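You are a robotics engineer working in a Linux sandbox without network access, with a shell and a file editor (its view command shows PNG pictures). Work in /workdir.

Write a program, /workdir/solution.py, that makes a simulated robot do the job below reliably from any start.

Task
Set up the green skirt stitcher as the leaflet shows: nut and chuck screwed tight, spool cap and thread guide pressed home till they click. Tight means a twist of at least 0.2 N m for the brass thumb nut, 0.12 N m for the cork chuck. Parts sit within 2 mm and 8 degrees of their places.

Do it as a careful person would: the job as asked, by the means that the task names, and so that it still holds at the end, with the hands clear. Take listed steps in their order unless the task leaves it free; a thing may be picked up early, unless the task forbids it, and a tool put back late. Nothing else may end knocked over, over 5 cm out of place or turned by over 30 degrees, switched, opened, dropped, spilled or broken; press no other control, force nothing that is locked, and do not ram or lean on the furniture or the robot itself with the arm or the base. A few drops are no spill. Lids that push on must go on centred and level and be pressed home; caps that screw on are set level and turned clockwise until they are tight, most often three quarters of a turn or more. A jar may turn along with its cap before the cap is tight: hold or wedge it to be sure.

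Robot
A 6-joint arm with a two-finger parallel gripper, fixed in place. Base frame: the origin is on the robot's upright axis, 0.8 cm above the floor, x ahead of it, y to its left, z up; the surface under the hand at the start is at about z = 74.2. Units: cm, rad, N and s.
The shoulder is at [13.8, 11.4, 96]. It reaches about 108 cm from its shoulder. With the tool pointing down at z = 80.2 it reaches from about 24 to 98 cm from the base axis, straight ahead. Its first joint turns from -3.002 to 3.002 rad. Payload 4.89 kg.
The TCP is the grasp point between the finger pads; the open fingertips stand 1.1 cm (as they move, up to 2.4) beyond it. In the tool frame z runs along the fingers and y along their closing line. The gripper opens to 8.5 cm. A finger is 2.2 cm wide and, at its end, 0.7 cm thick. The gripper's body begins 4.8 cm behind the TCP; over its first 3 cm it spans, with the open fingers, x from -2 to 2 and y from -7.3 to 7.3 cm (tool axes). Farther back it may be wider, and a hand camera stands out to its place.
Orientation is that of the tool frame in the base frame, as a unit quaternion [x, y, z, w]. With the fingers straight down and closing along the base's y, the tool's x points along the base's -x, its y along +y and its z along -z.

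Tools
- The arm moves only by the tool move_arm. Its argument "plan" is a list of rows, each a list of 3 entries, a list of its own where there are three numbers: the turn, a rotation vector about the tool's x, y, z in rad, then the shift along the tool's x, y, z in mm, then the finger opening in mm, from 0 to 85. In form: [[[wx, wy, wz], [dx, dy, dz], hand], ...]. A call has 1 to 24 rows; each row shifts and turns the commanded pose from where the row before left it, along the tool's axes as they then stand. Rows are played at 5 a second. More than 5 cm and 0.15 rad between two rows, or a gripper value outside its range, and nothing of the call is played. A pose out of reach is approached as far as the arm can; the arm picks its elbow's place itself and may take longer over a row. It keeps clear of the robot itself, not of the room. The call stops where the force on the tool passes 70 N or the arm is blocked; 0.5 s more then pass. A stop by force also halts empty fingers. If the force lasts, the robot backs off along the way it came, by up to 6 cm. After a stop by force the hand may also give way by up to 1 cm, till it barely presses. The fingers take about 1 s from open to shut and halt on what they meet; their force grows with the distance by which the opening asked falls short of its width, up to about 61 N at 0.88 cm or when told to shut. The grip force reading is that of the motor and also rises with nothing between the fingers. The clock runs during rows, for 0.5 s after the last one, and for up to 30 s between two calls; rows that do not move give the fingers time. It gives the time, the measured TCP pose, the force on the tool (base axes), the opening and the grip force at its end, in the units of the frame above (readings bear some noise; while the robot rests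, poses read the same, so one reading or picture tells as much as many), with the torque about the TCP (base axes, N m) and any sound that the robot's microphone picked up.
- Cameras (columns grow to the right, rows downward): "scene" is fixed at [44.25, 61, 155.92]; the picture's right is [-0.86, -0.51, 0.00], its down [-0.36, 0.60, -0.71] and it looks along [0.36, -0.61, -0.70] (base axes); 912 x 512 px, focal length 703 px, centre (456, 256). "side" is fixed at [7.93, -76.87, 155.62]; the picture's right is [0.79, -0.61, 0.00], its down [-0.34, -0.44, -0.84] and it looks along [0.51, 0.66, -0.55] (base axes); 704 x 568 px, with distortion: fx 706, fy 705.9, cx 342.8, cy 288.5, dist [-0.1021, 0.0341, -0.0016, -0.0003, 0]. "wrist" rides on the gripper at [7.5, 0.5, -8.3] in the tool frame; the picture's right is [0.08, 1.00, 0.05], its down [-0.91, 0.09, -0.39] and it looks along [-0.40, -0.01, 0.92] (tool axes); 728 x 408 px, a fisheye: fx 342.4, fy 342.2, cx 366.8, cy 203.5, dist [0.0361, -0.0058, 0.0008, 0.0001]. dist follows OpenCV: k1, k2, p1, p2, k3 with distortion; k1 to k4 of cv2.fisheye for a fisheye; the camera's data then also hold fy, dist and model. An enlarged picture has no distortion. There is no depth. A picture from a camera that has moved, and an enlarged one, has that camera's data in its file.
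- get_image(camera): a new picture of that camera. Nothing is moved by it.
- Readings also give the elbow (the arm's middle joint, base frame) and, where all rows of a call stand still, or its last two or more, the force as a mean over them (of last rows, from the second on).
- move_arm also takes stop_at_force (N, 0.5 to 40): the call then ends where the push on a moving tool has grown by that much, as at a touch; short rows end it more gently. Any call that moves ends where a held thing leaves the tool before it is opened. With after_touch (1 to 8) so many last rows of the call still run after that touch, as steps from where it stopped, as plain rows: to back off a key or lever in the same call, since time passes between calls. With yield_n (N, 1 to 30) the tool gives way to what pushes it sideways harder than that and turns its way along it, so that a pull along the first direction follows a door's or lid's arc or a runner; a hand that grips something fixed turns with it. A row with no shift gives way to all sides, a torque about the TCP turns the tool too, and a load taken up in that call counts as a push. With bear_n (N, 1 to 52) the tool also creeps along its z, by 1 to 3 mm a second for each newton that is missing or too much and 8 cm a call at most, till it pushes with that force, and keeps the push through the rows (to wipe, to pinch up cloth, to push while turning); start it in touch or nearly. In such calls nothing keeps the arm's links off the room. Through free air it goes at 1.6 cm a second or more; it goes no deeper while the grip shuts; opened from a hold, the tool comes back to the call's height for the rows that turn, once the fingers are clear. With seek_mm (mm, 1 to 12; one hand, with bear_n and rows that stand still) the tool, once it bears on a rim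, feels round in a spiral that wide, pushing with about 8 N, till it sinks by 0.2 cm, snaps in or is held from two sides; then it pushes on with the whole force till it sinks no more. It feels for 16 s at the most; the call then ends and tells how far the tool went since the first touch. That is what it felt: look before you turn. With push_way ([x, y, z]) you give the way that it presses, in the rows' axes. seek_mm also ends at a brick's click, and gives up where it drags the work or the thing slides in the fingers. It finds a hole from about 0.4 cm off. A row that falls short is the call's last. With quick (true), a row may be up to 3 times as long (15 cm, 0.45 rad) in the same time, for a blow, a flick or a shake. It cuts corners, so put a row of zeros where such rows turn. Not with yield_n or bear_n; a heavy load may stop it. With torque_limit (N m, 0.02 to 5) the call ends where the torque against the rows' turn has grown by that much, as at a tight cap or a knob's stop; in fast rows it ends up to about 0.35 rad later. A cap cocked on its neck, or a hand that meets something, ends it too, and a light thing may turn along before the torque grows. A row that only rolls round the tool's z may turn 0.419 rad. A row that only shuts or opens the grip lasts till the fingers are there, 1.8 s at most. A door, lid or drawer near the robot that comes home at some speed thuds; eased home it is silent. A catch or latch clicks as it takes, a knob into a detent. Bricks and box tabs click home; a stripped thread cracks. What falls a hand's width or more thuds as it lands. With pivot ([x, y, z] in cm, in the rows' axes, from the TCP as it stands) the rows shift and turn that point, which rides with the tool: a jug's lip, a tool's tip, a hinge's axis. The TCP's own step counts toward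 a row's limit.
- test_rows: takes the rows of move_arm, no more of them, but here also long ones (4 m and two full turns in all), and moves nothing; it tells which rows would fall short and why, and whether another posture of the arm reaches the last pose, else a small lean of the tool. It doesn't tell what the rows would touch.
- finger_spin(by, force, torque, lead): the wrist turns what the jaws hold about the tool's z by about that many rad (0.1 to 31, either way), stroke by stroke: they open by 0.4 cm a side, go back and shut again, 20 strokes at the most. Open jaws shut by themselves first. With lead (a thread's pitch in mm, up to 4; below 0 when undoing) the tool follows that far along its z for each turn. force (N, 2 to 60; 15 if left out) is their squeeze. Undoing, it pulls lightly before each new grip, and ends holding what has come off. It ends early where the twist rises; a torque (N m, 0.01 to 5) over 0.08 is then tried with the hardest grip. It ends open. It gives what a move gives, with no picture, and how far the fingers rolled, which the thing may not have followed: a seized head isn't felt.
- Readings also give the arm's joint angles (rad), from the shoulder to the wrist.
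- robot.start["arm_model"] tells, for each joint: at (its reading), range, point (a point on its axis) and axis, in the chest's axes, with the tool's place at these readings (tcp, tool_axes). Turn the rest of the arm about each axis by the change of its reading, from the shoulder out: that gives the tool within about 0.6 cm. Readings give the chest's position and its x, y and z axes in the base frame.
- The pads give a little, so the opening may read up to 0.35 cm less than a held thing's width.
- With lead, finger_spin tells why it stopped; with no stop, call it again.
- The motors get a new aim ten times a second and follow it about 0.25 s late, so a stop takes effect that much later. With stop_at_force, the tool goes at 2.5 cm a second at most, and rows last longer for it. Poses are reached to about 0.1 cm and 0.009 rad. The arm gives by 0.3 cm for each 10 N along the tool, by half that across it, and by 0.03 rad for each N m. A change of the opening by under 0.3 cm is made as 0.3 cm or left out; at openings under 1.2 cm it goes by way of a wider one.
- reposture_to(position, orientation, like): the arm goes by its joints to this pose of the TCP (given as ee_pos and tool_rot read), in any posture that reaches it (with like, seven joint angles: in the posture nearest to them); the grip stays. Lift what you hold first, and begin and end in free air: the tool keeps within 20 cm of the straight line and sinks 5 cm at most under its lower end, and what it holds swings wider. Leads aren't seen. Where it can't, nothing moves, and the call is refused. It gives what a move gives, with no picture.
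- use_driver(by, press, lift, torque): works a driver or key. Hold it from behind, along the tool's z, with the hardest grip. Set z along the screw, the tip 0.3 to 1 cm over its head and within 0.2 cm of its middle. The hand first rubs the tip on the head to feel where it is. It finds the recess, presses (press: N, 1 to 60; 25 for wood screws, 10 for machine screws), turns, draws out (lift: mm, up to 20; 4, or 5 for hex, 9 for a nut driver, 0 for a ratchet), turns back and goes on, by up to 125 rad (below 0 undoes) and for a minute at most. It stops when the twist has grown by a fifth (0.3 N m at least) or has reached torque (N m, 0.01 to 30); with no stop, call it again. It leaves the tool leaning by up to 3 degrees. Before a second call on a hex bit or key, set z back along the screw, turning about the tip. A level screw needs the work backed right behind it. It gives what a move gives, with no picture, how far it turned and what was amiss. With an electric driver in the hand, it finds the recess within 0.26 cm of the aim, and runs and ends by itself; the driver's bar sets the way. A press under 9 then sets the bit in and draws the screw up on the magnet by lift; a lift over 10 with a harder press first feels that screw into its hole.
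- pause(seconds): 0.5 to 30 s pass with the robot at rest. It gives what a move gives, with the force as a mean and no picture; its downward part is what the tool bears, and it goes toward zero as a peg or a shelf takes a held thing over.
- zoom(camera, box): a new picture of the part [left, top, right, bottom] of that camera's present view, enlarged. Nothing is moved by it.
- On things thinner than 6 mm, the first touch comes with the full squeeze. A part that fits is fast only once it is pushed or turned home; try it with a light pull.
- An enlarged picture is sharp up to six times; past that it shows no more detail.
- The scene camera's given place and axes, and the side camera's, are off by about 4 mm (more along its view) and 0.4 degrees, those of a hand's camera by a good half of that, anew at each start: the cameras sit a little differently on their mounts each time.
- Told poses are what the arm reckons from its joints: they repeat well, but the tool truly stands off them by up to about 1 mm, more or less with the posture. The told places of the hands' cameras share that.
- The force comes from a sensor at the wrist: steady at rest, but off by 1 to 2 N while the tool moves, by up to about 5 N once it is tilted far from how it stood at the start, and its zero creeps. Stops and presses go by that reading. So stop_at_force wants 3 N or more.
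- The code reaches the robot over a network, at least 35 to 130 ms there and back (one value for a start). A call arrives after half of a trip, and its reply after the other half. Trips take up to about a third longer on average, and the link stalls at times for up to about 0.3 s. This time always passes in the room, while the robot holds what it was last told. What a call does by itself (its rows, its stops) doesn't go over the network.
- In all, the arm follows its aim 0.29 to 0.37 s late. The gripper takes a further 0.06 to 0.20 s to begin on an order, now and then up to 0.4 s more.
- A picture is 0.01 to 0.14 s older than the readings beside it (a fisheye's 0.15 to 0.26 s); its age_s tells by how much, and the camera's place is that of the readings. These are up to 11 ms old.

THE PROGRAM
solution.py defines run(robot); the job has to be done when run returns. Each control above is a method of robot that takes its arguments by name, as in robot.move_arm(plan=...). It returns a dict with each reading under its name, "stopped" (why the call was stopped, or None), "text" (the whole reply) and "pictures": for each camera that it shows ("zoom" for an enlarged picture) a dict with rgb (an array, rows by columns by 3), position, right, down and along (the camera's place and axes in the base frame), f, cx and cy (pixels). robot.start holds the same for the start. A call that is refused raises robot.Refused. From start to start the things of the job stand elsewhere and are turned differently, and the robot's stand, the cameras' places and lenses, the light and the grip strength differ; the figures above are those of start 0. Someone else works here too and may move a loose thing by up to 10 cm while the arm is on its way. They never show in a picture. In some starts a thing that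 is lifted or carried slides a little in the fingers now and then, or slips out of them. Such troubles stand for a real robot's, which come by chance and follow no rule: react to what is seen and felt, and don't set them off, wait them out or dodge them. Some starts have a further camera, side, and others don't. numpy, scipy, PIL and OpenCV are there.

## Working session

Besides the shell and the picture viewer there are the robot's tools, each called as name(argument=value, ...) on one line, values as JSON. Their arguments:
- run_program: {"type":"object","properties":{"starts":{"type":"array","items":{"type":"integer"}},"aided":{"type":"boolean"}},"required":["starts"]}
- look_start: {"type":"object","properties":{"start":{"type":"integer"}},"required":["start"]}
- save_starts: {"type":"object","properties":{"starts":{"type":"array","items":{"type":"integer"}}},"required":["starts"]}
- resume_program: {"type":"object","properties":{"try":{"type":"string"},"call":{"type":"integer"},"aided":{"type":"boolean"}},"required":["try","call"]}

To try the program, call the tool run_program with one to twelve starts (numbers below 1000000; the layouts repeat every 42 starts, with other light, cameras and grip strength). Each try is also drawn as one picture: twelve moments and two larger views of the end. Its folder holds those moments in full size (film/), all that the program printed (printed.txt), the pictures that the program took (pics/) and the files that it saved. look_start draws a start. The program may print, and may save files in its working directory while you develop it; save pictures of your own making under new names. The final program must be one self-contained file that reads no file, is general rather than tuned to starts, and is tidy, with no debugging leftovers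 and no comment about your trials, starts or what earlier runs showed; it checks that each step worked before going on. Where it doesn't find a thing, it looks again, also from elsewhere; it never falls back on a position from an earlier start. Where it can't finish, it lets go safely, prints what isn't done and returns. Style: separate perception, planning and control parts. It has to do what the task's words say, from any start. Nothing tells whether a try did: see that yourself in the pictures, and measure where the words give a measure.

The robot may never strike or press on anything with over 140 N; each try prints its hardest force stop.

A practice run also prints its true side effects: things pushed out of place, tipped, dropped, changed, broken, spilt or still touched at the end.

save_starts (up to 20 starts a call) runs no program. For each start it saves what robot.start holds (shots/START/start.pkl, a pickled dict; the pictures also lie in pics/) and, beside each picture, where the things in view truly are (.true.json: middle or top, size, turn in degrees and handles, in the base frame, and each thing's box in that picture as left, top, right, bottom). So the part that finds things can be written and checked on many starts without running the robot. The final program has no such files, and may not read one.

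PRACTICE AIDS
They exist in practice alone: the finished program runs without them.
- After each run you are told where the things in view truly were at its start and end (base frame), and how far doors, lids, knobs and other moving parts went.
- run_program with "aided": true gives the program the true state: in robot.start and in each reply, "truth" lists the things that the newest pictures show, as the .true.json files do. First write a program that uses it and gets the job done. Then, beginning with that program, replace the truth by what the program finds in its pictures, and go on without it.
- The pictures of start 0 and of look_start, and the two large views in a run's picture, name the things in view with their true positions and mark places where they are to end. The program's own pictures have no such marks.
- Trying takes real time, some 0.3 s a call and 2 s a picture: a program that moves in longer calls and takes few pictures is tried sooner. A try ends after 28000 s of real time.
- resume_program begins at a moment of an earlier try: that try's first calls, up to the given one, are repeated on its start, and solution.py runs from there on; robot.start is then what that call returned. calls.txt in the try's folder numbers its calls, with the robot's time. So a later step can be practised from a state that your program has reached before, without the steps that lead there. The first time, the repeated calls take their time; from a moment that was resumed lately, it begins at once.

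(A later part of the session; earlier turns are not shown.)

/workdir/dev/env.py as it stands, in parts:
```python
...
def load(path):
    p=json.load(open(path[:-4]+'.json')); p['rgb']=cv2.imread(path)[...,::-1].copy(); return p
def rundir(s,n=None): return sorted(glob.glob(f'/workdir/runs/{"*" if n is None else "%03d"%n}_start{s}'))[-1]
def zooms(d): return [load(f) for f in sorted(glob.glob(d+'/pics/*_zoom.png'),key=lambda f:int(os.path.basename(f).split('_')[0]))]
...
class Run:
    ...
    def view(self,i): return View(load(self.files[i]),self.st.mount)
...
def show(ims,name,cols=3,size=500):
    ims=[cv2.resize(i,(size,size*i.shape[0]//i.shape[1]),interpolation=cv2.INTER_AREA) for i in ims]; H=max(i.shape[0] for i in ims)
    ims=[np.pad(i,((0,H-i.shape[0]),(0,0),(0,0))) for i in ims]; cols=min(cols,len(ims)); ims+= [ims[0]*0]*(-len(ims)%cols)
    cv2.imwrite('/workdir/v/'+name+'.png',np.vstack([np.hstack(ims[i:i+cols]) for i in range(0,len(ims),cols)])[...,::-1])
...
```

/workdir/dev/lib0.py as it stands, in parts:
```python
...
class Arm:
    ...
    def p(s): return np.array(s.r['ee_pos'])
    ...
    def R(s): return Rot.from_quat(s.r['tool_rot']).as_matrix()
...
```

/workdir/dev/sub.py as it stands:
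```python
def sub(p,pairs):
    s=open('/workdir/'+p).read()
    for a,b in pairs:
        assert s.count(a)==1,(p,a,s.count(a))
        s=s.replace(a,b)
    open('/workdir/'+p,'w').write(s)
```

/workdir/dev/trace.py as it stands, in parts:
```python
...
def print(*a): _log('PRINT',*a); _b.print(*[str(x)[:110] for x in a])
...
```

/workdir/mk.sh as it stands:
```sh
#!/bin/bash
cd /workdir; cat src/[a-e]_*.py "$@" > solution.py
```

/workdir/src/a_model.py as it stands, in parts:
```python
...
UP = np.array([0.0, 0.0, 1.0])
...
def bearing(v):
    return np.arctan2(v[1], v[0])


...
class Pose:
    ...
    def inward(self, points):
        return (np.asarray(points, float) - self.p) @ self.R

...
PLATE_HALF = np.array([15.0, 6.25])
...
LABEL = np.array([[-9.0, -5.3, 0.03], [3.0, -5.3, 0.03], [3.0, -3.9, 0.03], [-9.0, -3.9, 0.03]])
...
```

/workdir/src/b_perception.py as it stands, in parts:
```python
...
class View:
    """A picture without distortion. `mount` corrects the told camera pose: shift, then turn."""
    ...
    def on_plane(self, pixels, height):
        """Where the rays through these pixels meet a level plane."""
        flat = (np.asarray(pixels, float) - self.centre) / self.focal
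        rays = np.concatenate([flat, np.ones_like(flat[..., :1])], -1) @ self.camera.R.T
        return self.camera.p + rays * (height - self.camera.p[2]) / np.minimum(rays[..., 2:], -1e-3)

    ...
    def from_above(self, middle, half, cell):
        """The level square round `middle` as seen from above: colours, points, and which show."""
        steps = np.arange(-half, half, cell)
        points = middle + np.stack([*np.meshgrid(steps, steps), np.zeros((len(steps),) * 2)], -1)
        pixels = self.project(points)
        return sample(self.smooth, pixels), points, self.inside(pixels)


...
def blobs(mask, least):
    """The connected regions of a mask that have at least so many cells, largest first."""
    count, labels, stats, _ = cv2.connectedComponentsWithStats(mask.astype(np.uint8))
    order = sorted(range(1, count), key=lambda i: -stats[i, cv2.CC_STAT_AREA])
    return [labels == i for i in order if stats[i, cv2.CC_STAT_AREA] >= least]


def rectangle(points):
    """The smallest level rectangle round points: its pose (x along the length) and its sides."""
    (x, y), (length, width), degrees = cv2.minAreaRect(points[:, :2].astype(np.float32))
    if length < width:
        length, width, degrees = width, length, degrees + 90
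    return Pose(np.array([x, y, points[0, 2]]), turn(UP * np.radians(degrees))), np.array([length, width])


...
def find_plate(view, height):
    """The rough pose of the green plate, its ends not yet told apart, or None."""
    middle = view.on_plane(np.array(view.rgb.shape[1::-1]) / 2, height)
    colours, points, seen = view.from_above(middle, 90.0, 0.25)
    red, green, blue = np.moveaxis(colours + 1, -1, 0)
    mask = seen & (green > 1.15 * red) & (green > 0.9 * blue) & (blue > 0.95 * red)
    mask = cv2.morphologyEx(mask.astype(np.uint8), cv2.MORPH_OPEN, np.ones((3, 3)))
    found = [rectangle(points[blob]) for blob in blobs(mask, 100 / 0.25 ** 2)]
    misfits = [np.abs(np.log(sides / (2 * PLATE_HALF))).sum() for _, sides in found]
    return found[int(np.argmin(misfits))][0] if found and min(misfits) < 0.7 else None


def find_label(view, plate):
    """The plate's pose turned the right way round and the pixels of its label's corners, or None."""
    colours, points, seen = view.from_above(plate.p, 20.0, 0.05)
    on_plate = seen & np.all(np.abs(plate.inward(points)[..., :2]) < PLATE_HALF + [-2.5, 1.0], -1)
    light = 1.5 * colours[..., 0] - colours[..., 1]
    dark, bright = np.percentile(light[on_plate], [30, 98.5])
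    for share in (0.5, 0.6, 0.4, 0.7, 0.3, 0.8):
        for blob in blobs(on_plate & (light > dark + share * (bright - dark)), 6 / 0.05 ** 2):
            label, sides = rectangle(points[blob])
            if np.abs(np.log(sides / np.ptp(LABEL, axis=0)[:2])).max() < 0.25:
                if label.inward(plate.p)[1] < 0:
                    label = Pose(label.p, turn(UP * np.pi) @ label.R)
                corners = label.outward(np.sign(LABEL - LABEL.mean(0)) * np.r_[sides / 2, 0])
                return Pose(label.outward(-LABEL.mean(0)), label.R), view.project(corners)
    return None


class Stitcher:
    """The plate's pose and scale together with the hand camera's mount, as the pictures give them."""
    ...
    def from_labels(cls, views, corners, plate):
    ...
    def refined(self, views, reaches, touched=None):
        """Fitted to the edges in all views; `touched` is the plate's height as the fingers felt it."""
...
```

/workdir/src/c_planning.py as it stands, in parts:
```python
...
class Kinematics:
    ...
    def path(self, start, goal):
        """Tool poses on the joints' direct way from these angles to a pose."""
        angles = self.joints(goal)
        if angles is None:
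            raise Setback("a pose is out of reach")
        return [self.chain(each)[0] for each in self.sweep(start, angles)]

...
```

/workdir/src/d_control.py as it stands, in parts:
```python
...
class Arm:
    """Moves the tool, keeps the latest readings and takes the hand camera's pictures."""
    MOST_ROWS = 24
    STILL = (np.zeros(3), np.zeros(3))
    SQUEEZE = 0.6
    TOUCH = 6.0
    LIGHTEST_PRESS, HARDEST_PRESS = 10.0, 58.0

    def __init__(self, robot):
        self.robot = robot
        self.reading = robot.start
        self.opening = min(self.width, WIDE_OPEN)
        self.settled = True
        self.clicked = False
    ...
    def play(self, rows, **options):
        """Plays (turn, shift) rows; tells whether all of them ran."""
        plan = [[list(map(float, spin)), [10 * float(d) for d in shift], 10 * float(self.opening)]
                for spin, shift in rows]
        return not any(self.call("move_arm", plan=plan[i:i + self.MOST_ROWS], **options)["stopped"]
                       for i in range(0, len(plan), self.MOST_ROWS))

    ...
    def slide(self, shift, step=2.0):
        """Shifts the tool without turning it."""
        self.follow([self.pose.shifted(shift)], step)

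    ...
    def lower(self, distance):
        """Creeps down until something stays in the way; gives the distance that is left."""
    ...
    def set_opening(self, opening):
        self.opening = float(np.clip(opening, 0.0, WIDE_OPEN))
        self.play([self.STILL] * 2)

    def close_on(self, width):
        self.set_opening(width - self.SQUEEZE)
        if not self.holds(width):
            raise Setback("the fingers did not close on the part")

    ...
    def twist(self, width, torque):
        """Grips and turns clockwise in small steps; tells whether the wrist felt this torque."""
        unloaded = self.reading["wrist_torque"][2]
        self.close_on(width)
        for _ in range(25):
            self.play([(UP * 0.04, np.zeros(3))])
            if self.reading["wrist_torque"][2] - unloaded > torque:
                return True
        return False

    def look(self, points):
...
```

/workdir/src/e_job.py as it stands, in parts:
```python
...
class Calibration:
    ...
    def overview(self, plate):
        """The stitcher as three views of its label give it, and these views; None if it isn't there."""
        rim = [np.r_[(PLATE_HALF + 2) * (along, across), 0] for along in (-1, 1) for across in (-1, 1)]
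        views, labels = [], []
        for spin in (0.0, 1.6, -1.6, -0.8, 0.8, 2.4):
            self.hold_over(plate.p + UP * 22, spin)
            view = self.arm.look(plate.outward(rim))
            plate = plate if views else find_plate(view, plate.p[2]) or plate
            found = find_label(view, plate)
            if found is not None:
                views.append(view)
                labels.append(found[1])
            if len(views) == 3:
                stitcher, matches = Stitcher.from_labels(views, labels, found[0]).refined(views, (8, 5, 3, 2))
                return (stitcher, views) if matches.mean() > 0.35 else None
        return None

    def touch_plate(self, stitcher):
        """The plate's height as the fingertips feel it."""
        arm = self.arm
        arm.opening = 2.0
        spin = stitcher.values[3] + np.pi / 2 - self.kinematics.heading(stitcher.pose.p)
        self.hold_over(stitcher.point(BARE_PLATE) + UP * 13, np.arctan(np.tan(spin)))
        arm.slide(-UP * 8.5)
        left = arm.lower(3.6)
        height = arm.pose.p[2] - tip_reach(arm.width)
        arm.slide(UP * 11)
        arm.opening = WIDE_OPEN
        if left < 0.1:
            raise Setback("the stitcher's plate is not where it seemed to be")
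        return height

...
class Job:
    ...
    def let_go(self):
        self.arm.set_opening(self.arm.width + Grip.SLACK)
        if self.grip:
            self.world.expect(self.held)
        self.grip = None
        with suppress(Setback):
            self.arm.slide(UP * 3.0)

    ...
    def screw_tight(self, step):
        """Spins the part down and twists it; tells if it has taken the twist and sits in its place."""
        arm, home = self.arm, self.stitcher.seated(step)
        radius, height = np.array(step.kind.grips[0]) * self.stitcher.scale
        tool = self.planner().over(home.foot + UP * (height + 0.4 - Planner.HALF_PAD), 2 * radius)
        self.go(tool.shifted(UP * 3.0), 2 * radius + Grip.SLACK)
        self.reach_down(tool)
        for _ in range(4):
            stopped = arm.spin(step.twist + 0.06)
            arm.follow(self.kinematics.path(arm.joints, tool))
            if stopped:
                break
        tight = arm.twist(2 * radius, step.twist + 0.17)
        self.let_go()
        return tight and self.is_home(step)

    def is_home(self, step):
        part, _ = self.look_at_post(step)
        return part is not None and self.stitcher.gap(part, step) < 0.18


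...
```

```bash
cd /workdir/dev && cat > p.py <<'E'
from sub import sub
sub('/workdir/src/b_perception.py',[
('''        for blob in blobs(on_plate & (light > dark + share * (bright - dark)), 6 / 0.05 ** 2):
            label, sides = rectangle(points[blob])
            if np.abs(np.log(sides / np.ptp(LABEL, axis=0)[:2])).max() < 0.25:
''','''        for blob in blobs(light > dark + share * (bright - dark), 6 / 0.05 ** 2):
            label, sides = rectangle(points[blob])
            if on_plate[blob].all() and np.abs(np.log(sides / np.ptp(LABEL, axis=0)[:2])).max() < 0.25:
''')])
sub('/workdir/src/e_job.py',[
('''                return (stitcher, views) if matches.mean() > 0.35 else None
''','''                if matches.min() > 0.35:
                    return stitcher, views
                del views[matches.argmin()], labels[matches.argmin()]
'''),
('''        arm.slide(-UP * 8.5)
        left = arm.lower(3.6)
''','''        arm.slide(-UP * 8.0)
        left = arm.lower(6.0)
'''),
('''        tight = arm.twist(2 * radius, step.twist + 0.17)
        self.let_go()
        return tight and self.is_home(step)
''','''        felt = arm.twist(2 * radius, step.twist + 0.15)
        self.let_go()
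        return felt > step.twist + 0.04 and self.is_home(step)
''')])
sub('/workdir/src/d_control.py',[
('''    SQUEEZE = 0.6
''','''    SQUEEZE, HARDEST_SQUEEZE = 0.6, 1.0
'''),
('''    def close_on(self, width):
        self.set_opening(width - self.SQUEEZE)
''','''    def close_on(self, width, squeeze=SQUEEZE):
        self.set_opening(width - squeeze)
'''),
('''        """Grips and turns clockwise in small steps; tells whether the wrist felt this torque."""
        unloaded = self.reading["wrist_torque"][2]
        self.close_on(width)
        for _ in range(25):
            self.play([(UP * 0.04, np.zeros(3))])
            if self.reading["wrist_torque"][2] - unloaded > torque:
                return True
        return False
''','''        """Grips hard and turns clockwise in small steps up to this torque; gives the most that was felt."""
        unloaded, felt = self.reading["wrist_torque"][2], [0.0]
        self.close_on(width, self.HARDEST_SQUEEZE)
        while max(felt) < torque and len(felt) <= 30:
            self.play([(UP * 0.025, np.zeros(3))])
            felt.append(self.reading["wrist_torque"][2] - unloaded)
        return max(felt)
''')])
E
python p.py && cat > t12.py <<'E'
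from env import *
for d in sorted(glob.glob('/workdir/runs/01[4-7]_*')):
    fs=sorted(glob.glob(d+'/pics/*_zoom.png'),key=lambda f:int(os.path.basename(f).split('_')[0]))[:3]
    V=[View(load(f)) for f in fs]
    pl=find_plate(View(load(d+'/pics/000_scene.png')),75.8)
    p2=find_plate(V[0],75.8)
    pl=p2 or pl
    F=[find_label(v,pl) for v in V]
    if None in F: print(d,[f is not None for f in F]); continue
    st,m=Stitcher.from_labels(V,[f[1] for f in F],F[-1][0]).refined(V,(8,5,3,2))
    print(d[-12:],p2 is not None,m.round(2),st.values[:5].round(2))
E
OMP_NUM_THREADS=1 python t12.py
```

```text
[74.14733124 33.95107269 75.8       ] 1.7147217746126442
(array([74.16672516, 33.32323456, 75.8       ]), np.float64(1.7126933946131422))
[74.47774181 33.27292149 75.77      ] -1.4288992756214078 [[529.0, 301.0], [289.0, 271.0], [287.0, 302.0], [523.0, 330.0]]
[71.68276653 37.18792622 75.77      ] -1.4288992756214078 [[419.0, 648.0], [459.0, 471.0], [431.0, 467.0], [393.0, 645.0]]
[73.83625454 33.18842562 75.77      ] -1.4288993422004352 [[216.0, 209.0], [212.0, 466.0], [240.0, 468.0], [248.0, 211.0]]Traceback (most recent call last):
  File "/workdir/dev/p.py", line 2, in <module>
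    sub('/workdir/src/b_perception.py',[
    ~~~^^^^^^^^^^^^^^^^^^^^^^^^^^^^^^^^^
    ('''        for blob in blobs(on_plate & (light > dark + share * (bright - dark)), 6 / 0.05 ** 2):
    ^^^^^^^^^^^^^^^^^^^^^^^^^^^^^^^^^^^^^^^^^^^^^^^^^^^^^^^^^^^^^^^^^^^^^^^^^^^^^^^^^^^^^^^^^^^^^^^^^^
    ...<4 lines>...
                if on_plate[blob].all() and np.abs(np.log(sides / np.ptp(LABEL, axis=0)[:2])).max() < 0.25:
                ^^^^^^^^^^^^^^^^^^^^^^^^^^^^^^^^^^^^^^^^^^^^^^^^^^^^^^^^^^^^^^^^^^^^^^^^^^^^^^^^^^^^^^^^^^^
    ''')])
    ^^^^^^
  File "/workdir/dev/sub.py", line 2, in sub
    s=open('/workdir/'+p).read()
      ~~~~^^^^^^^^^^^^^^^
FileNotFoundError: [Errno 2] No such file or directory: '/workdir//workdir/src/b_perception.py'
```

```bash
cd /workdir/dev && sed -i "s#'/workdir/src#'src#" p.py && python p.py; cat > t12.py <<'E'
from env import *
for d in sorted(glob.glob('/workdir/runs/01[4-7]_*')):
    fs=sorted(glob.glob(d+'/pics/*_zoom.png'),key=lambda f:int(os.path.basename(f).split('_')[0]))[:3]
    V=[View(load(f)) for f in fs]
    pl=find_plate(View(load(d+'/pics/000_scene.png')),75.8)
    p2=find_plate(V[0],75.8)
    pl=p2 or pl
    F=[find_label(v,pl) for v in V]
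    if None in F: print(d,[f is not None for f in F]); continue
    st,m=Stitcher.from_labels(V,[f[1] for f in F],F[-1][0]).refined(V,(8,5,3,2))
    print(d[-12:],p2 is not None,m.round(2),st.values[:5].round(2))
E
OMP_NUM_THREADS=1 python t12.py
```

```text
s/014_start0 True [0.79 0.78 0.76] [79.56  5.99 75.62 -1.75  0.99]
/014_start13 True [0.8  0.76 0.74] [56.23 62.53 76.32 -0.21  1.  ]
/014_start14 True [0.7  0.71 0.68] [67.53 26.51 76.97 -1.65  1.01]
/014_start15 True [0.76 0.78 0.74] [72.02 11.9  75.64 -1.77  1.06]
/014_start18 True [0.73 0.76 0.72] [84.64 10.65 75.66 -1.83  0.96]
s/014_start3 True [0.73 0.75 0.74] [43.41 55.52 76.84 -0.11  1.05]
s/014_start5 True [0.73 0.72 0.68] [74.92 32.56 76.62 -1.45  0.92]
s/014_start8 True [0.76 0.74 0.71] [71.99 37.42 77.23 -1.51  1.02]
s/015_start0 True [0.8  0.83 0.77] [79.57  5.97 75.59 -1.75  0.99]
/015_start19 True [0.8  0.79 0.76] [68.24 19.01 75.62 -1.7   0.98]
/016_start13 True [0.77 0.77 0.75] [56.23 62.53 76.57 -0.21  0.99]
/016_start14 True [0.68 0.7  0.67] [67.53 26.51 76.7  -1.65  1.02]
s/016_start5 True [0.73 0.75 0.71] [74.9  32.51 75.52 -1.45  0.97]
s/016_start8 True [0.77 0.74 0.72] [71.96 37.44 76.78 -1.51  1.04]
s/017_start1 True [0.73 0.76 0.72] [80.69 23.55 77.24 -1.67  0.96]
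/017_start10 True [0.72 0.77 0.67] [73.96 33.63 76.68 -1.43  0.94]
s/017_start2 True [0.76 0.78 0.75] [74.82 31.26 76.07 -1.58  1.09]
s/017_start3 True [0.72 0.75 0.72] [43.41 55.54 77.07 -0.1   1.05]
/workdir/runs/017_start4 [False, False, False]
s/017_start6 True [0.75 0.76 0.71] [61.06 37.88 75.73 -1.39  0.93]
s/017_start7 True [0.76 0.77 0.74] [75.73 37.31 77.28 -1.37  0.98]
s/017_start9 True [0.7  0.71 0.71] [58.56 43.29 76.9  -1.34  1.07]
```

```bash
cd /workdir/dev && head -12 ../runs/017_start4/log.txt | cut -c1-150; cat > t13.py <<'E'
from env import *
d=rundir(4,17); V=[View(p) for p in zooms(d)[:3]]
pl=find_plate(View(load(d+'/pics/000_scene.png')),75.8); print(pl.p,bearing(pl.R[:,0]))
p2=find_plate(V[0],75.8); print(p2 and (p2.p,bearing(p2.R[:,0])))
pl=p2 or pl
ims=[]
for v in V:
    colours, points, seen = v.from_above(pl.p, 20.0, 0.05)
    on_plate = seen & np.all(np.abs(pl.inward(points)[..., :2]) < PLATE_HALF + [-2.5, 1.0], -1)
    light = 1.5 * colours[..., 0] - colours[..., 1]
    dark, bright = np.percentile(light[on_plate], [30, 98.5]); print(dark,bright)
    ims.append(colours.astype(np.uint8))
    ims.append(np.dstack([light>dark+.5*(bright-dark),on_plate,on_plate]).astype(np.uint8)*200)
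show(ims,'a',6,300)
E
OMP_NUM_THREADS=1 python t13.py
```

```text
   2  . move 17  t 4.2 [55.47, -62.99, 97.79] F [0.0, 1.6, -0.4] Tz 0.02 w 8.51 0.1 j6 0.0   
   4  . pic 0
   6  . move 14  t 9.4 [55.48, -62.98, 97.8] F [-0.3, 0.4, -1.3] Tz 0.01 w 8.51 0.1 j6 -1.597   
   8  . pic 1
  11  . move 24  t 16.5 [55.48, -62.98, 97.8] F [0.5, 0.7, -0.8] Tz 0.0 w 8.51 0.1 j6 1.351   
  11  . move 2  t 17.6 [55.48, -62.99, 97.8] F [0.9, 0.3, -1.8] Tz 0.01 w 8.51 0.0 j6 1.599   
  13  . pic 2
  14  . move 8  t 21.5 [55.48, -62.97, 97.82] F [0.2, 0.7, -1.4] Tz 0.01 w 8.51 0.1 j6 0.801   
  16  . pic 3
  18  . move 14  t 26.8 [55.55, -62.95, 97.83] F [0.3, 1.2, -0.6] Tz 0.02 w 8.51 0.0 j6 -0.803   
  20  . pic 4
  21  . move 14  t 31.8 [55.49, -63.0, 97.75] F [0.6, 0.3, -0.3] Tz 0.0 w 8.51 0.1 j6 -2.405   
[ 55.48005676 -62.97799301  75.8       ] 1.4840579690393427
None
30.14239501953125 84.90086746215815
30.907546997070312 94.06144256591789
31.704849243164062 113.36853408813471
```

View /workdir/v/a.png

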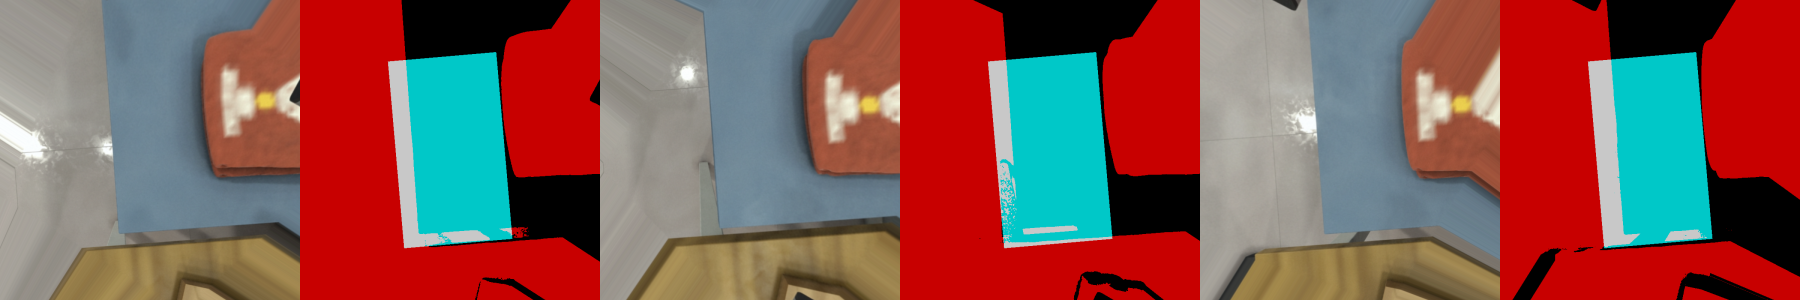

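```bash
cd /workdir/dev && ls ../shots | tr '\n' ' '; ls ../shots/4 ../shots/4/pics; python - <<'E'
import json
t=json.load(open('/workdir/shots/4/pics/000_scene.true.json'))
print(type(t)); 
for x in (t if isinstance(t,list) else t['things'])[:40]: print({k:v for k,v in x.items() if k in('name','centre','size','top','turn')})
E
cat > t13.py <<'E'
from env import *
ims=[load(f'/workdir/shots/{s}/pics/000_scene.png')['rgb'] for s in range(20)]
show(ims,'a',4,480)
E
python t13.py
```

```text
0 1 10 11 12 13 14 15 16 17 18 19 2 3 4 5 6 7 8 9 ../shots/4:
pics
start.pkl

../shots/4/pics:
000_scene.json
000_scene.png
000_scene.true.json
000_side.json
000_side.png
000_side.true.json
000_wrist.json
000_wrist.png
000_wrist.true.json
<class 'dict'>
{'name': 'spool seat', 'centre': [80.0, 51.8, 74.5], 'size': [4.1, 4.1, 0.9]}
{'name': 'thread spool', 'centre': [88.2, 40.5, 76.6], 'size': [3.5, 3.5, 5.1]}
{'name': 'brass pillar', 'centre': [93.3, 5.9, 75.4], 'size': [1.5, 1.5, 2.8]}
{'name': 'tension disc', 'centre': [74.2, -3.2, 75.9], 'size': [2.6, 2.6, 0.4]}
{'name': 'tension disc', 'centre': [73.7, -9.1, 75.9], 'size': [2.6, 2.6, 0.4]}
{'name': 'tension buffer', 'centre': [79.9, -5.3, 75.3], 'size': [1.7, 1.7, 1.1]}
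{'name': 'bronze ring', 'centre': [72.9, 14.3, 74.4], 'size': [2.8, 2.8, 0.7]}
{'name': 'hand wheel', 'centre': [81.4, 43.3, 75.4], 'size': [7.4, 7.4, 2.8]}
{'name': 'spool cap', 'centre': [96.1, 38.0, 74.7], 'size': [2.6, 2.6, 1.4]}
{'name': 'brass thumb nut', 'centre': [93.1, 12.1, 74.7], 'size': [2.5, 2.5, 1.4]}
{'name': 'thread guide', 'centre': [93.3, 0.5, 74.8], 'size': [1.7, 1.7, 5.4]}
{'name': 'cork chuck', 'centre': [95.2, 43.1, 75.3], 'size': [3.3, 3.3, 2.5]}
{'name': 'yellow disc', 'centre': [57.5, -10.1, 75.9], 'size': [3.5, 3.5, 0.3]}
{'name': 'steel washer', 'centre': [63.4, -13.8, 75.9], 'size': [2.7, 2.7, 0.2]}
{'name': 'rubber foot', 'centre': [51.0, -28.9, 75.3], 'size': [3.7, 3.7, 2.5]}
{'name': 'feather holder', 'centre': [57.5, -32.0, 75.3], 'size': [2.3, 2.3, 2.5]}
```

View /workdir/v/a.png

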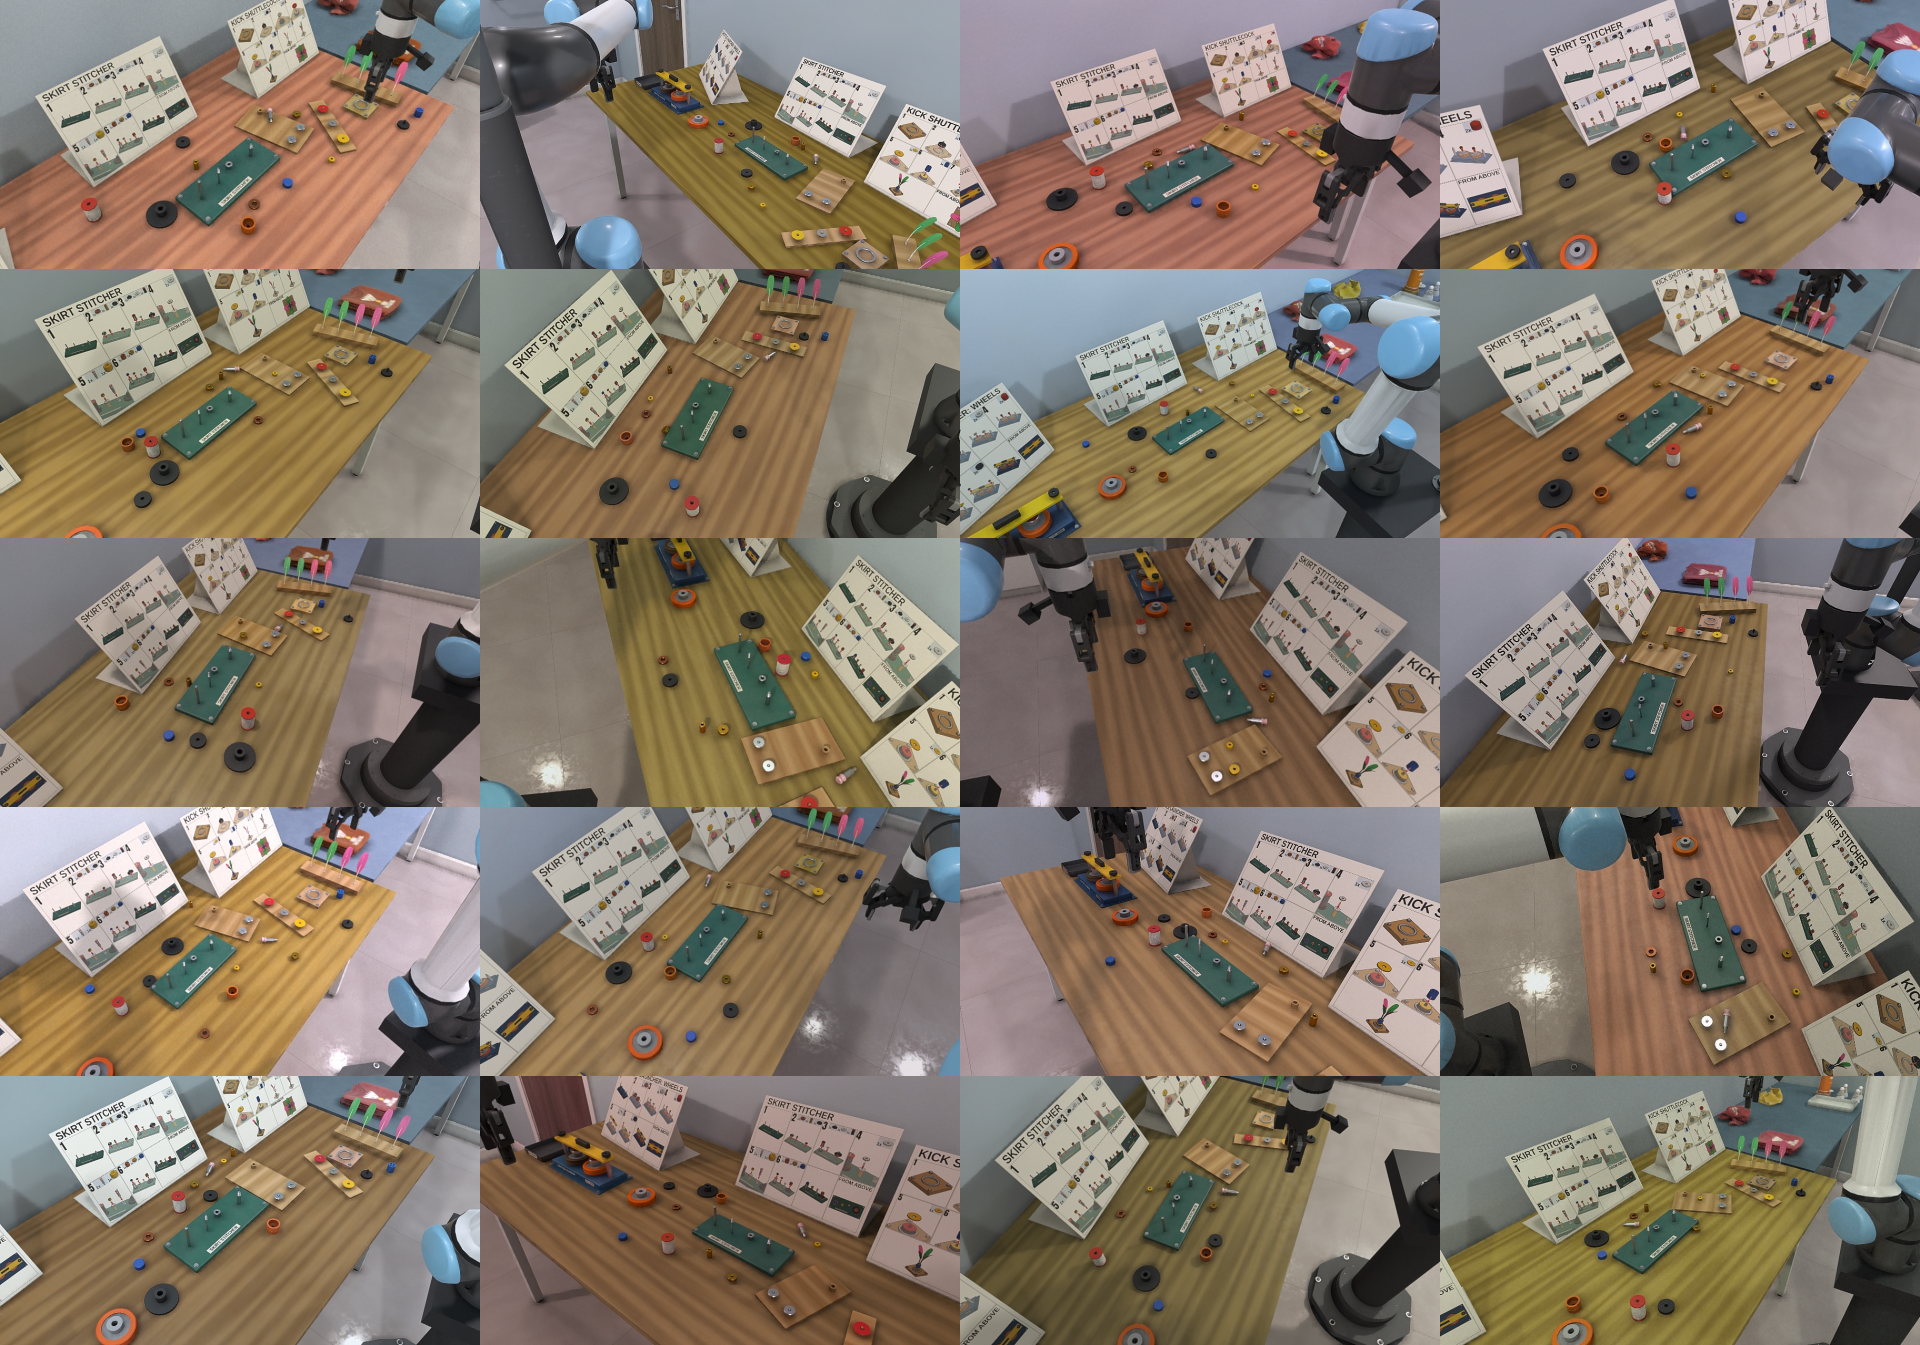

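save_starts(starts=[42,43,44,45,46,47,48,49,50,51,52,53,54,55,56,57,58,59,60,61])

```text
shots/42: start.pkl, pics/000_scene.true.json, pics/000_wrist.true.json, pics/000_side.true.json
shots/43: start.pkl, pics/000_scene.true.json, pics/000_wrist.true.json, pics/000_side.true.json
shots/44: start.pkl, pics/000_scene.true.json, pics/000_wrist.true.json, pics/000_side.true.json
shots/45: start.pkl, pics/000_scene.true.json, pics/000_wrist.true.json, pics/000_side.true.json
shots/46: start.pkl, pics/000_scene.true.json, pics/000_wrist.true.json, pics/000_side.true.json
shots/47: start.pkl, pics/000_scene.true.json, pics/000_wrist.true.json, pics/000_side.true.json
shots/48: start.pkl, pics/000_scene.true.json, pics/000_wrist.true.json, pics/000_side.true.json
shots/49: start.pkl, pics/000_scene.true.json, pics/000_wrist.true.json, pics/000_side.true.json
shots/50: start.pkl, pics/000_scene.true.json, pics/000_wrist.true.json, pics/000_side.true.json
shots/51: start.pkl, pics/000_scene.true.json, pics/000_wrist.true.json, pics/000_side.true.json
shots/52: start.pkl, pics/000_scene.true.json, pics/000_wrist.true.json, pics/000_side.true.json
shots/53: start.pkl, pics/000_scene.true.json, pics/000_wrist.true.json, pics/000_side.true.json
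shots/54: start.pkl, pics/000_scene.true.json, pics/000_wrist.true.json, pics/000_side.true.json
shots/55: start.pkl, pics/000_scene.true.json, pics/000_wrist.true.json, pics/000_side.true.json
shots/56: start.pkl, pics/000_scene.true.json, pics/000_wrist.true.json, pics/000_side.true.json
shots/57: start.pkl, pics/000_scene.true.json, pics/000_wrist.true.json, pics/000_side.true.json
shots/58: start.pkl, pics/000_scene.true.json, pics/000_wrist.true.json, pics/000_side.true.json
shots/59: start.pkl, pics/000_scene.true.json, pics/000_wrist.true.json, pics/000_side.true.json
shots/60: start.pkl, pics/000_scene.true.json, pics/000_wrist.true.json, pics/000_side.true.json
shots/61: start.pkl, pics/000_scene.true.json, pics/000_wrist.true.json, pics/000_side.true.json
```

save_starts(starts=[84,85,86,87,88,89,90,91,92,93,94,95,96,97,98,99,100,101,102,103])

```text
shots/84: start.pkl, pics/000_scene.true.json, pics/000_wrist.true.json, pics/000_side.true.json
shots/85: start.pkl, pics/000_scene.true.json, pics/000_wrist.true.json, pics/000_side.true.json
shots/86: start.pkl, pics/000_scene.true.json, pics/000_wrist.true.json, pics/000_side.true.json
shots/87: start.pkl, pics/000_scene.true.json, pics/000_wrist.true.json, pics/000_side.true.json
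shots/88: start.pkl, pics/000_scene.true.json, pics/000_wrist.true.json, pics/000_side.true.json
shots/89: start.pkl, pics/000_scene.true.json, pics/000_wrist.true.json, pics/000_side.true.json
shots/90: start.pkl, pics/000_scene.true.json, pics/000_wrist.true.json, pics/000_side.true.json
shots/91: start.pkl, pics/000_scene.true.json, pics/000_wrist.true.json, pics/000_side.true.json
shots/92: start.pkl, pics/000_scene.true.json, pics/000_wrist.true.json, pics/000_side.true.json
shots/93: start.pkl, pics/000_scene.true.json, pics/000_wrist.true.json, pics/000_side.true.json
shots/94: start.pkl, pics/000_scene.true.json, pics/000_wrist.true.json, pics/000_side.true.json
shots/95: start.pkl, pics/000_scene.true.json, pics/000_wrist.true.json, pics/000_side.true.json
shots/96: start.pkl, pics/000_scene.true.json, pics/000_wrist.true.json, pics/000_side.true.json
shots/97: start.pkl, pics/000_scene.true.json, pics/000_wrist.true.json, pics/000_side.true.json
shots/98: start.pkl, pics/000_scene.true.json, pics/000_wrist.true.json, pics/000_side.true.json
shots/99: start.pkl, pics/000_scene.true.json, pics/000_wrist.true.json, pics/000_side.true.json
shots/100: start.pkl, pics/000_scene.true.json, pics/000_wrist.true.json, pics/000_side.true.json
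shots/101: start.pkl, pics/000_scene.true.json, pics/000_wrist.true.json, pics/000_side.true.json
shots/102: start.pkl, pics/000_scene.true.json, pics/000_wrist.true.json, pics/000_side.true.json
shots/103: start.pkl, pics/000_scene.true.json, pics/000_wrist.true.json, pics/000_side.true.json
```

```bash
cd /workdir/dev && cat > t13.py <<'E'
from env import *
def cands(view,height=75.8):
    middle = view.on_plane(np.array(view.rgb.shape[1::-1]) / 2, height)
    colours, points, seen = view.from_above(middle, 90.0, 0.25)
    red, green, blue = np.moveaxis(colours + 1, -1, 0)
    mask = seen & (green > 1.15 * red) & (green > 0.9 * blue) & (blue > 0.95 * red)
    mask = cv2.morphologyEx(mask.astype(np.uint8), cv2.MORPH_OPEN, np.ones((3, 3)))
    out=[]
    for blob in blobs(mask, 100 / 0.25 ** 2):
        pose,sides=rectangle(points[blob])
        rim = cv2.dilate(blob.astype(np.uint8), np.ones((25, 25))) > blob
        c=np.median(colours[blob],0)
        out.append((round(float(np.abs(np.log(sides / (2 * PLATE_HALF))).sum()),2),round(float(np.mean(red[rim]<1.25*blue[rim])),2),round(float(blob.sum()*.0625/sides.prod()),2),pose.p[:2].round(0).tolist(),(c/c[1]).round(2)[::2].tolist()))
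    return sorted(out,key=lambda o:o[0]+o[1])
for l in range(20):
  for s in (l,l+42,l+84):
    c=cands(View(load(f'/workdir/shots/{s}/pics/000_scene.png')))
    f=f'/workdir/shots/{s}/pics/000_side.png'
    c2=cands(View(load(f))) if os.path.exists(f) else None
    print(s,'%.2f %.2f %.2f'%c[0][:3],c[0][3],'%.2f %.2f'%tuple(c[0][4]),'| next',[x[:3] for x in c[1:2]],'| side',c2 and c2[0][:4])
E
OMP_NUM_THREADS=1 python t13.py
```

```text
0 0.00 0.15 0.91 [79.0, 7.0] 0.60 0.92 | next [(0.75, 0.71, 0.51)] | side (0.09, 0.33, 0.71, [79.0, 3.0])
42 0.04 0.22 0.85 [78.0, 5.0] 0.74 0.98 | next [] | side (0.02, 0.12, 0.94, [79.0, 6.0])
84 0.05 0.17 0.90 [79.0, 7.0] 0.63 0.97 | next [] | side (0.05, 0.18, 0.89, [79.0, 5.0])
1 0.02 0.14 0.90 [83.0, 24.0] 0.67 0.92 | next [] | side (0.06, 0.12, 0.9, [81.0, 23.0])
43 0.05 0.15 0.88 [81.0, 24.0] 0.71 0.88 | next [] | side (0.06, 0.12, 0.9, [81.0, 23.0])
85 0.01 0.16 0.92 [81.0, 23.0] 0.60 0.94 | next [(0.19, 0.66, 0.89)] | side (0.04, 0.14, 0.93, [81.0, 23.0])
2 0.13 0.24 0.88 [74.0, 33.0] 0.70 1.00 | next [] | side (0.14, 0.3, 0.9, [74.0, 30.0])
44 0.16 0.15 0.95 [74.0, 31.0] 0.58 0.89 | next [(0.12, 0.56, 0.63)] | side (0.15, 0.21, 0.92, [75.0, 32.0])
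86 0.18 0.18 0.89 [75.0, 31.0] 0.63 0.88 | next [] | side (0.09, 0.32, 0.81, [75.0, 31.0])
3 0.08 0.17 0.88 [44.0, 56.0] 0.65 0.96 | next [] | side (0.18, 0.19, 0.93, [42.0, 57.0])
45 0.07 0.19 0.88 [43.0, 56.0] 0.72 0.87 | next [(0.7, 0.99, 0.62)] | side (0.07, 0.2, 0.9, [42.0, 56.0])
87 0.07 0.16 0.91 [43.0, 55.0] 0.67 0.89 | next [] | side (0.09, 0.19, 0.9, [43.0, 57.0])
4 0.15 0.12 0.91 [83.0, 23.0] 0.63 0.84 | next [(0.12, 0.7, 0.63)] | side (0.18, 0.16, 0.88, [83.0, 23.0])
46 0.15 0.14 0.91 [84.0, 22.0] 0.70 0.88 | next [(0.33, 1.0, 0.77)] | side (0.15, 0.09, 0.93, [84.0, 23.0])
88 0.14 0.07 0.99 [83.0, 22.0] 0.60 0.90 | next [(0.77, 0.59, 0.7)] | side (0.15, 0.11, 0.94, [83.0, 22.0])
5 0.11 0.12 0.90 [75.0, 33.0] 0.64 0.79 | next [(0.59, 0.73, 0.52)] | side (0.15, 0.17, 0.87, [74.0, 32.0])
47 0.10 0.14 0.88 [75.0, 31.0] 0.66 0.87 | next [] | side (0.1, 0.15, 0.87, [74.0, 33.0])
89 0.06 0.10 0.93 [75.0, 32.0] 0.56 0.85 | next [(0.18, 0.54, 0.79)] | side (0.11, 0.15, 0.9, [73.0, 33.0])
6 0.11 0.10 0.92 [60.0, 38.0] 0.56 0.95 | next [] | side (0.2, 0.19, 0.86, [61.0, 37.0])
48 0.13 0.14 0.89 [61.0, 38.0] 0.68 0.94 | next [] | side (0.17, 0.36, 0.83, [60.0, 39.0])
90 0.16 0.16 0.86 [61.0, 37.0] 0.70 0.85 | next [] | side (0.18, 0.2, 0.83, [61.0, 39.0])
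7 0.01 0.15 0.89 [76.0, 37.0] 0.66 0.92 | next [(0.29, 0.64, 0.82)] | side (0.06, 0.21, 0.86, [75.0, 37.0])
49 0.04 0.13 0.90 [76.0, 38.0] 0.69 0.87 | next [] | side (0.02, 0.13, 0.91, [77.0, 36.0])
91 0.03 0.12 0.91 [76.0, 37.0] 0.60 0.93 | next [] | side (0.01, 0.16, 0.93, [76.0, 38.0])
8 0.14 0.16 0.88 [73.0, 36.0] 0.66 0.90 | next [] | side (0.11, 0.13, 0.93, [73.0, 37.0])
50 0.10 0.16 0.89 [73.0, 37.0] 0.70 0.91 | next [] | side (0.09, 0.18, 0.88, [72.0, 38.0])
92 0.10 0.12 0.91 [73.0, 37.0] 0.61 0.88 | next [] | side (0.15, 0.15, 0.89, [73.0, 38.0])
9 0.13 0.14 0.91 [58.0, 43.0] 0.62 0.83 | next [] | side (0.15, 0.18, 0.89, [60.0, 44.0])
51 0.15 0.14 0.91 [58.0, 43.0] 0.65 0.95 | next [] | side (0.16, 0.12, 0.93, [59.0, 42.0])
93 0.12 0.15 0.89 [58.0, 41.0] 0.67 0.99 | next [] | side (0.12, 0.11, 0.93, [59.0, 43.0])
10 0.10 0.19 0.88 [74.0, 34.0] 0.67 0.93 | next [] | side (0.11, 0.19, 0.86, [74.0, 34.0])
52 0.07 0.17 0.90 [74.0, 33.0] 0.64 0.86 | next [(0.28, 0.59, 0.87)] | side (0.11, 0.16, 0.91, [74.0, 33.0])
94 0.08 0.18 0.90 [74.0, 34.0] 0.65 0.90 | next [(1.16, 1.0, 0.48)] | side (0.11, 0.15, 0.9, [73.0, 33.0])
11 0.03 0.18 0.89 [74.0, 29.0] 0.68 0.96 | next [] | side (0.13, 0.21, 0.88, [74.0, 27.0])
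53 0.12 0.21 0.89 [74.0, 28.0] 0.52 1.05 | next [] | side (0.13, 0.21, 0.91, [74.0, 27.0])
95 0.05 0.20 0.87 [75.0, 29.0] 0.70 0.94 | next [] | side (0.04, 0.2, 0.86, [74.0, 28.0])
12 0.07 0.15 0.88 [66.0, 41.0] 0.59 0.93 | next [] | side (0.12, 0.2, 0.88, [64.0, 43.0])
54 0.10 0.17 0.89 [66.0, 42.0] 0.68 0.99 | next [] | side (0.11, 0.13, 0.92, [65.0, 41.0])
96 0.09 0.19 0.85 [64.0, 42.0] 0.67 0.82 | next [(0.81, 0.9, 0.71)] | side (0.08, 0.24, 0.84, [65.0, 43.0])
13 0.02 0.12 0.90 [57.0, 62.0] 0.61 0.95 | next [] | side (0.0, 0.12, 0.91, [56.0, 63.0])
55 0.05 0.17 0.90 [57.0, 62.0] 0.66 0.99 | next [] | side (0.05, 0.12, 0.92, [56.0, 62.0])
97 0.05 0.18 0.85 [56.0, 63.0] 0.69 0.91 | next [] | side (0.03, 0.13, 0.91, [56.0, 63.0])
14 0.13 0.22 0.88 [69.0, 28.0] 0.68 0.92 | next [] | side (0.04, 0.16, 0.92, [68.0, 27.0])
56 0.03 0.16 0.91 [68.0, 26.0] 0.65 0.95 | next [] | side (0.02, 0.16, 0.91, [68.0, 26.0])
98 0.05 0.32 0.77 [67.0, 26.0] 0.81 0.93 | next [] | side (0.02, 0.17, 0.91, [68.0, 26.0])
15 0.07 0.22 0.89 [72.0, 11.0] 0.75 0.88 | next [] | side (0.04, 0.25, 0.86, [72.0, 12.0])
57 0.11 0.20 0.90 [73.0, 12.0] 0.61 0.96 | next [] | side (0.13, 0.25, 0.9, [72.0, 12.0])
99 0.13 0.30 0.88 [71.0, 12.0] 0.70 0.92 | next [] | side (0.12, 0.23, 0.88, [71.0, 12.0])
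16 0.14 0.14 0.92 [73.0, 12.0] 0.59 0.91 | next [] | side (0.11, 0.17, 0.91, [74.0, 12.0])
58 0.09 0.15 0.89 [73.0, 12.0] 0.68 0.81 | next [(0.62, 0.89, 0.8)] | side (0.1, 0.21, 0.88, [74.0, 13.0])
100 0.14 0.14 0.93 [73.0, 13.0] 0.58 0.92 | next [(0.49, 0.52, 0.36)] | side (0.12, 0.19, 0.9, [74.0, 12.0])
17 0.14 0.16 0.87 [73.0, 23.0] 0.69 0.91 | next [] | side (0.18, 0.11, 0.92, [73.0, 24.0])
59 0.15 0.11 0.93 [72.0, 24.0] 0.57 0.87 | next [(0.85, 1.0, 0.6)] | side (0.13, 0.98, 0.91, [72.0, 24.0])
101 0.17 0.17 0.89 [73.0, 23.0] 0.76 1.00 | next [] | side (0.19, 0.2, 0.87, [72.0, 24.0])
18 0.11 0.13 0.89 [85.0, 10.0] 0.66 0.89 | next [] | side (0.09, 0.12, 0.91, [84.0, 10.0])
60 0.11 0.18 0.88 [84.0, 10.0] 0.72 1.08 | next [] | side (0.07, 0.11, 0.94, [84.0, 12.0])
102 0.12 0.14 0.87 [83.0, 9.0] 0.67 0.90 | next [] | side (0.07, 0.11, 0.92, [85.0, 11.0])
19 0.03 0.14 0.89 [68.0, 19.0] 0.66 0.88 | next [(0.14, 0.95, 0.74)] | side (0.01, 0.14, 0.91, [68.0, 18.0])
61 0.05 0.15 0.89 [68.0, 17.0] 0.71 0.88 | next [] | side (0.08, 0.14, 0.9, [68.0, 19.0])
103 0.03 0.13 0.91 [68.0, 19.0] 0.64 0.97 | next [] | side (0.08, 0.13, 0.91, [68.0, 20.0])
```

```bash
cd /workdir/dev && cat > p.py <<'E'
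from sub import sub
sub('src/b_perception.py',[
('''    """The rough pose of the green plate, its ends not yet told apart, or None."""
''','''    """The rough pose of the green plate on the wooden table, its ends not yet told apart, or None."""
'''),
('''    mask = seen & (green > 1.15 * red) & (green > 0.9 * blue) & (blue > 0.95 * red)
    mask = cv2.morphologyEx(mask.astype(np.uint8), cv2.MORPH_OPEN, np.ones((3, 3)))
    found = [rectangle(points[blob]) for blob in blobs(mask, 100 / 0.25 ** 2)]
    misfits = [np.abs(np.log(sides / (2 * PLATE_HALF))).sum() for _, sides in found]
    return found[int(np.argmin(misfits))][0] if found and min(misfits) < 0.7 else None
''','''    found = [(1.2, None)]
    for greenness in (1.03, 1.15, 1.3):
        mask = seen & (green > greenness * red) & (green > 0.85 * blue) & (blue > 0.83 * greenness * red)
        for blob in blobs(cv2.morphologyEx(np.uint8(mask), cv2.MORPH_OPEN, np.ones((3, 3))), 100 / 0.25 ** 2):
            pose, sides = rectangle(points[blob])
            around = cv2.dilate(np.uint8(blob), np.ones((25, 25))) > blob
            not_wood = np.mean(red[around] < 1.25 * blue[around])
            found.append((np.abs(np.log(sides / (2 * PLATE_HALF))).sum() + not_wood, pose))
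    return min(found, key=first)[1]
''')])
E
python p.py; cat > t13.py <<'E'
from env import *
for l in range(20):
  P=[]
  for s in (l,l+42,l+84):
    for c in('scene','side'):
      f=f'/workdir/shots/{s}/pics/000_{c}.png'
      p=find_plate(View(load(f)),75.8); P.append(np.r_[p.p[:2],np.degrees(bearing(p.R[:,0]))%180])
  P=np.array(P); print(l,np.median(P,0).round(0),np.abs(P-np.median(P,0)).max(0).round(1))
E
OMP_NUM_THREADS=1 python t13.py;OMP_NUM_THREADS=1 python t12.py | cut -c1-50 | tr '\n' ';'
```

```text
0 [79.  6. 79.] [0.6 1.7 0.2]
1 [81. 23. 84.] [1.5 1.3 0.6]
2 [75. 31. 90.] [0.8 1.4 0.4]
3 [ 43.  56. 174.] [0.8 1.  0.6]
4 [83. 23. 86.] [0.7 0.8 0.3]
5 [74. 33. 97.] [1.1 1.4 0.2]
6 [ 61.  38. 100.] [0.4 1.4 0.3]
7 [ 76.  37. 102.] [0.8 1.1 0.2]
8 [73. 37. 93.] [0.7 1.4 0.6]
9 [ 59.  43. 104.] [1.5 1.6 0.5]
10 [74. 33. 98.] [0.8 0.7 0.5]
11 [74. 28. 83.] [0.6 1.7 0.4]
12 [ 65.  42. 103.] [1.  1.3 0.9]
13 [ 56.  63. 168.] [0.9 0.8 0.4]
14 [68. 26. 85.] [1.6 2.3 0.4]
15 [72. 12. 79.] [0.8 0.6 0.5]
16 [74. 12. 80.] [0.9 0.6 0.4]
17 [72. 24. 94.] [0.7 0.5 0.4]
18 [84. 10. 75.] [1.3 2.2 0.5]
19 [68. 19. 82.] [0.4 1.3 0.4]
s/014_start0 True [0.79 0.78 0.76] [79.56  5.99 75;/014_start13 True [0.79 0.76 0.74] [56.23 62.53 76;/014_start14 True [0.7  0.71 0.68] [67.53 26.51 76;/014_start15 True [0.76 0.78 0.74] [72.02 11.9  75;/014_start18 True [0.73 0.76 0.72] [84.64 10.65 75;s/014_start3 True [0.73 0.75 0.74] [43.41 55.52 76;s/014_start5 True [0.73 0.71 0.68] [74.92 32.56 76;s/014_start8 True [0.76 0.74 0.71] [71.99 37.42 77;s/015_start0 True [0.8  0.83 0.77] [79.57  5.97 75;/015_start19 True [0.8  0.79 0.77] [68.24 19.01 75;/016_start13 True [0.77 0.77 0.75] [56.23 62.53 76;/016_start14 True [0.68 0.7  0.67] [67.53 26.51 76;s/016_start5 True [0.73 0.75 0.71] [74.9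  32.51 75;s/016_start8 True [0.77 0.73 0.72] [71.96 37.44 76;s/017_start1 True [0.73 0.76 0.72] [80.69 23.55 77;/017_start10 True [0.72 0.77 0.67] [73.96 33.63 76;s/017_start2 True [0.76 0.78 0.75] [74.82 31.26 76;s/017_start3 True [0.72 0.75 0.72] [43.41 55.54 77;Traceback (most recent call last):
  File "/workdir/dev/t12.py", line 8, in <module>
    F=[find_label(v,pl) for v in V]
       ~~~~~~~~~~^^^^^^
  File "/workdir/src/b_perception.py", line 137, in find_label
    dark, bright = np.percentile(light[on_plate], [30, 98.5])
                   ~~~~~~~~~~~~~^^^^^^^^^^^^^^^^^^^^^^^^^^^^^
    return _quantile_unchecked(
        a, q, axis, out, overwrite_input, method, keepdims, weights)
    return _ureduce(a,
                    func=_quantile_ureduce_func,
    ...<5 lines>...
                    overwrite_input=overwrite_input,
                    method=method)
    r = func(a, **kwargs)
    result = _quantile(arr,
                       quantiles=q,
    ...<2 lines>...
                       out=out,
                       weights=wgt)
    slices_having_nans = np.isnan(arr[-1, ...])
                                  ~~~^^^^^^^^^
IndexError: index -1 is out of bounds for axis 0 with size 0
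```

```bash
cd /workdir/dev && cat > p.py <<'E'
from sub import sub
sub('src/b_perception.py',[
('''    light = 1.5 * colours[..., 0] - colours[..., 1]
''','''    if not on_plate.any():
        return None
    light = 1.5 * colours[..., 0] - colours[..., 1]
''')])
E
python p.py; cd ..; ./mk.sh dev/trace.py; python -c "import ast;ast.parse(open('solution.py').read())"
```

```text
(no output)
```

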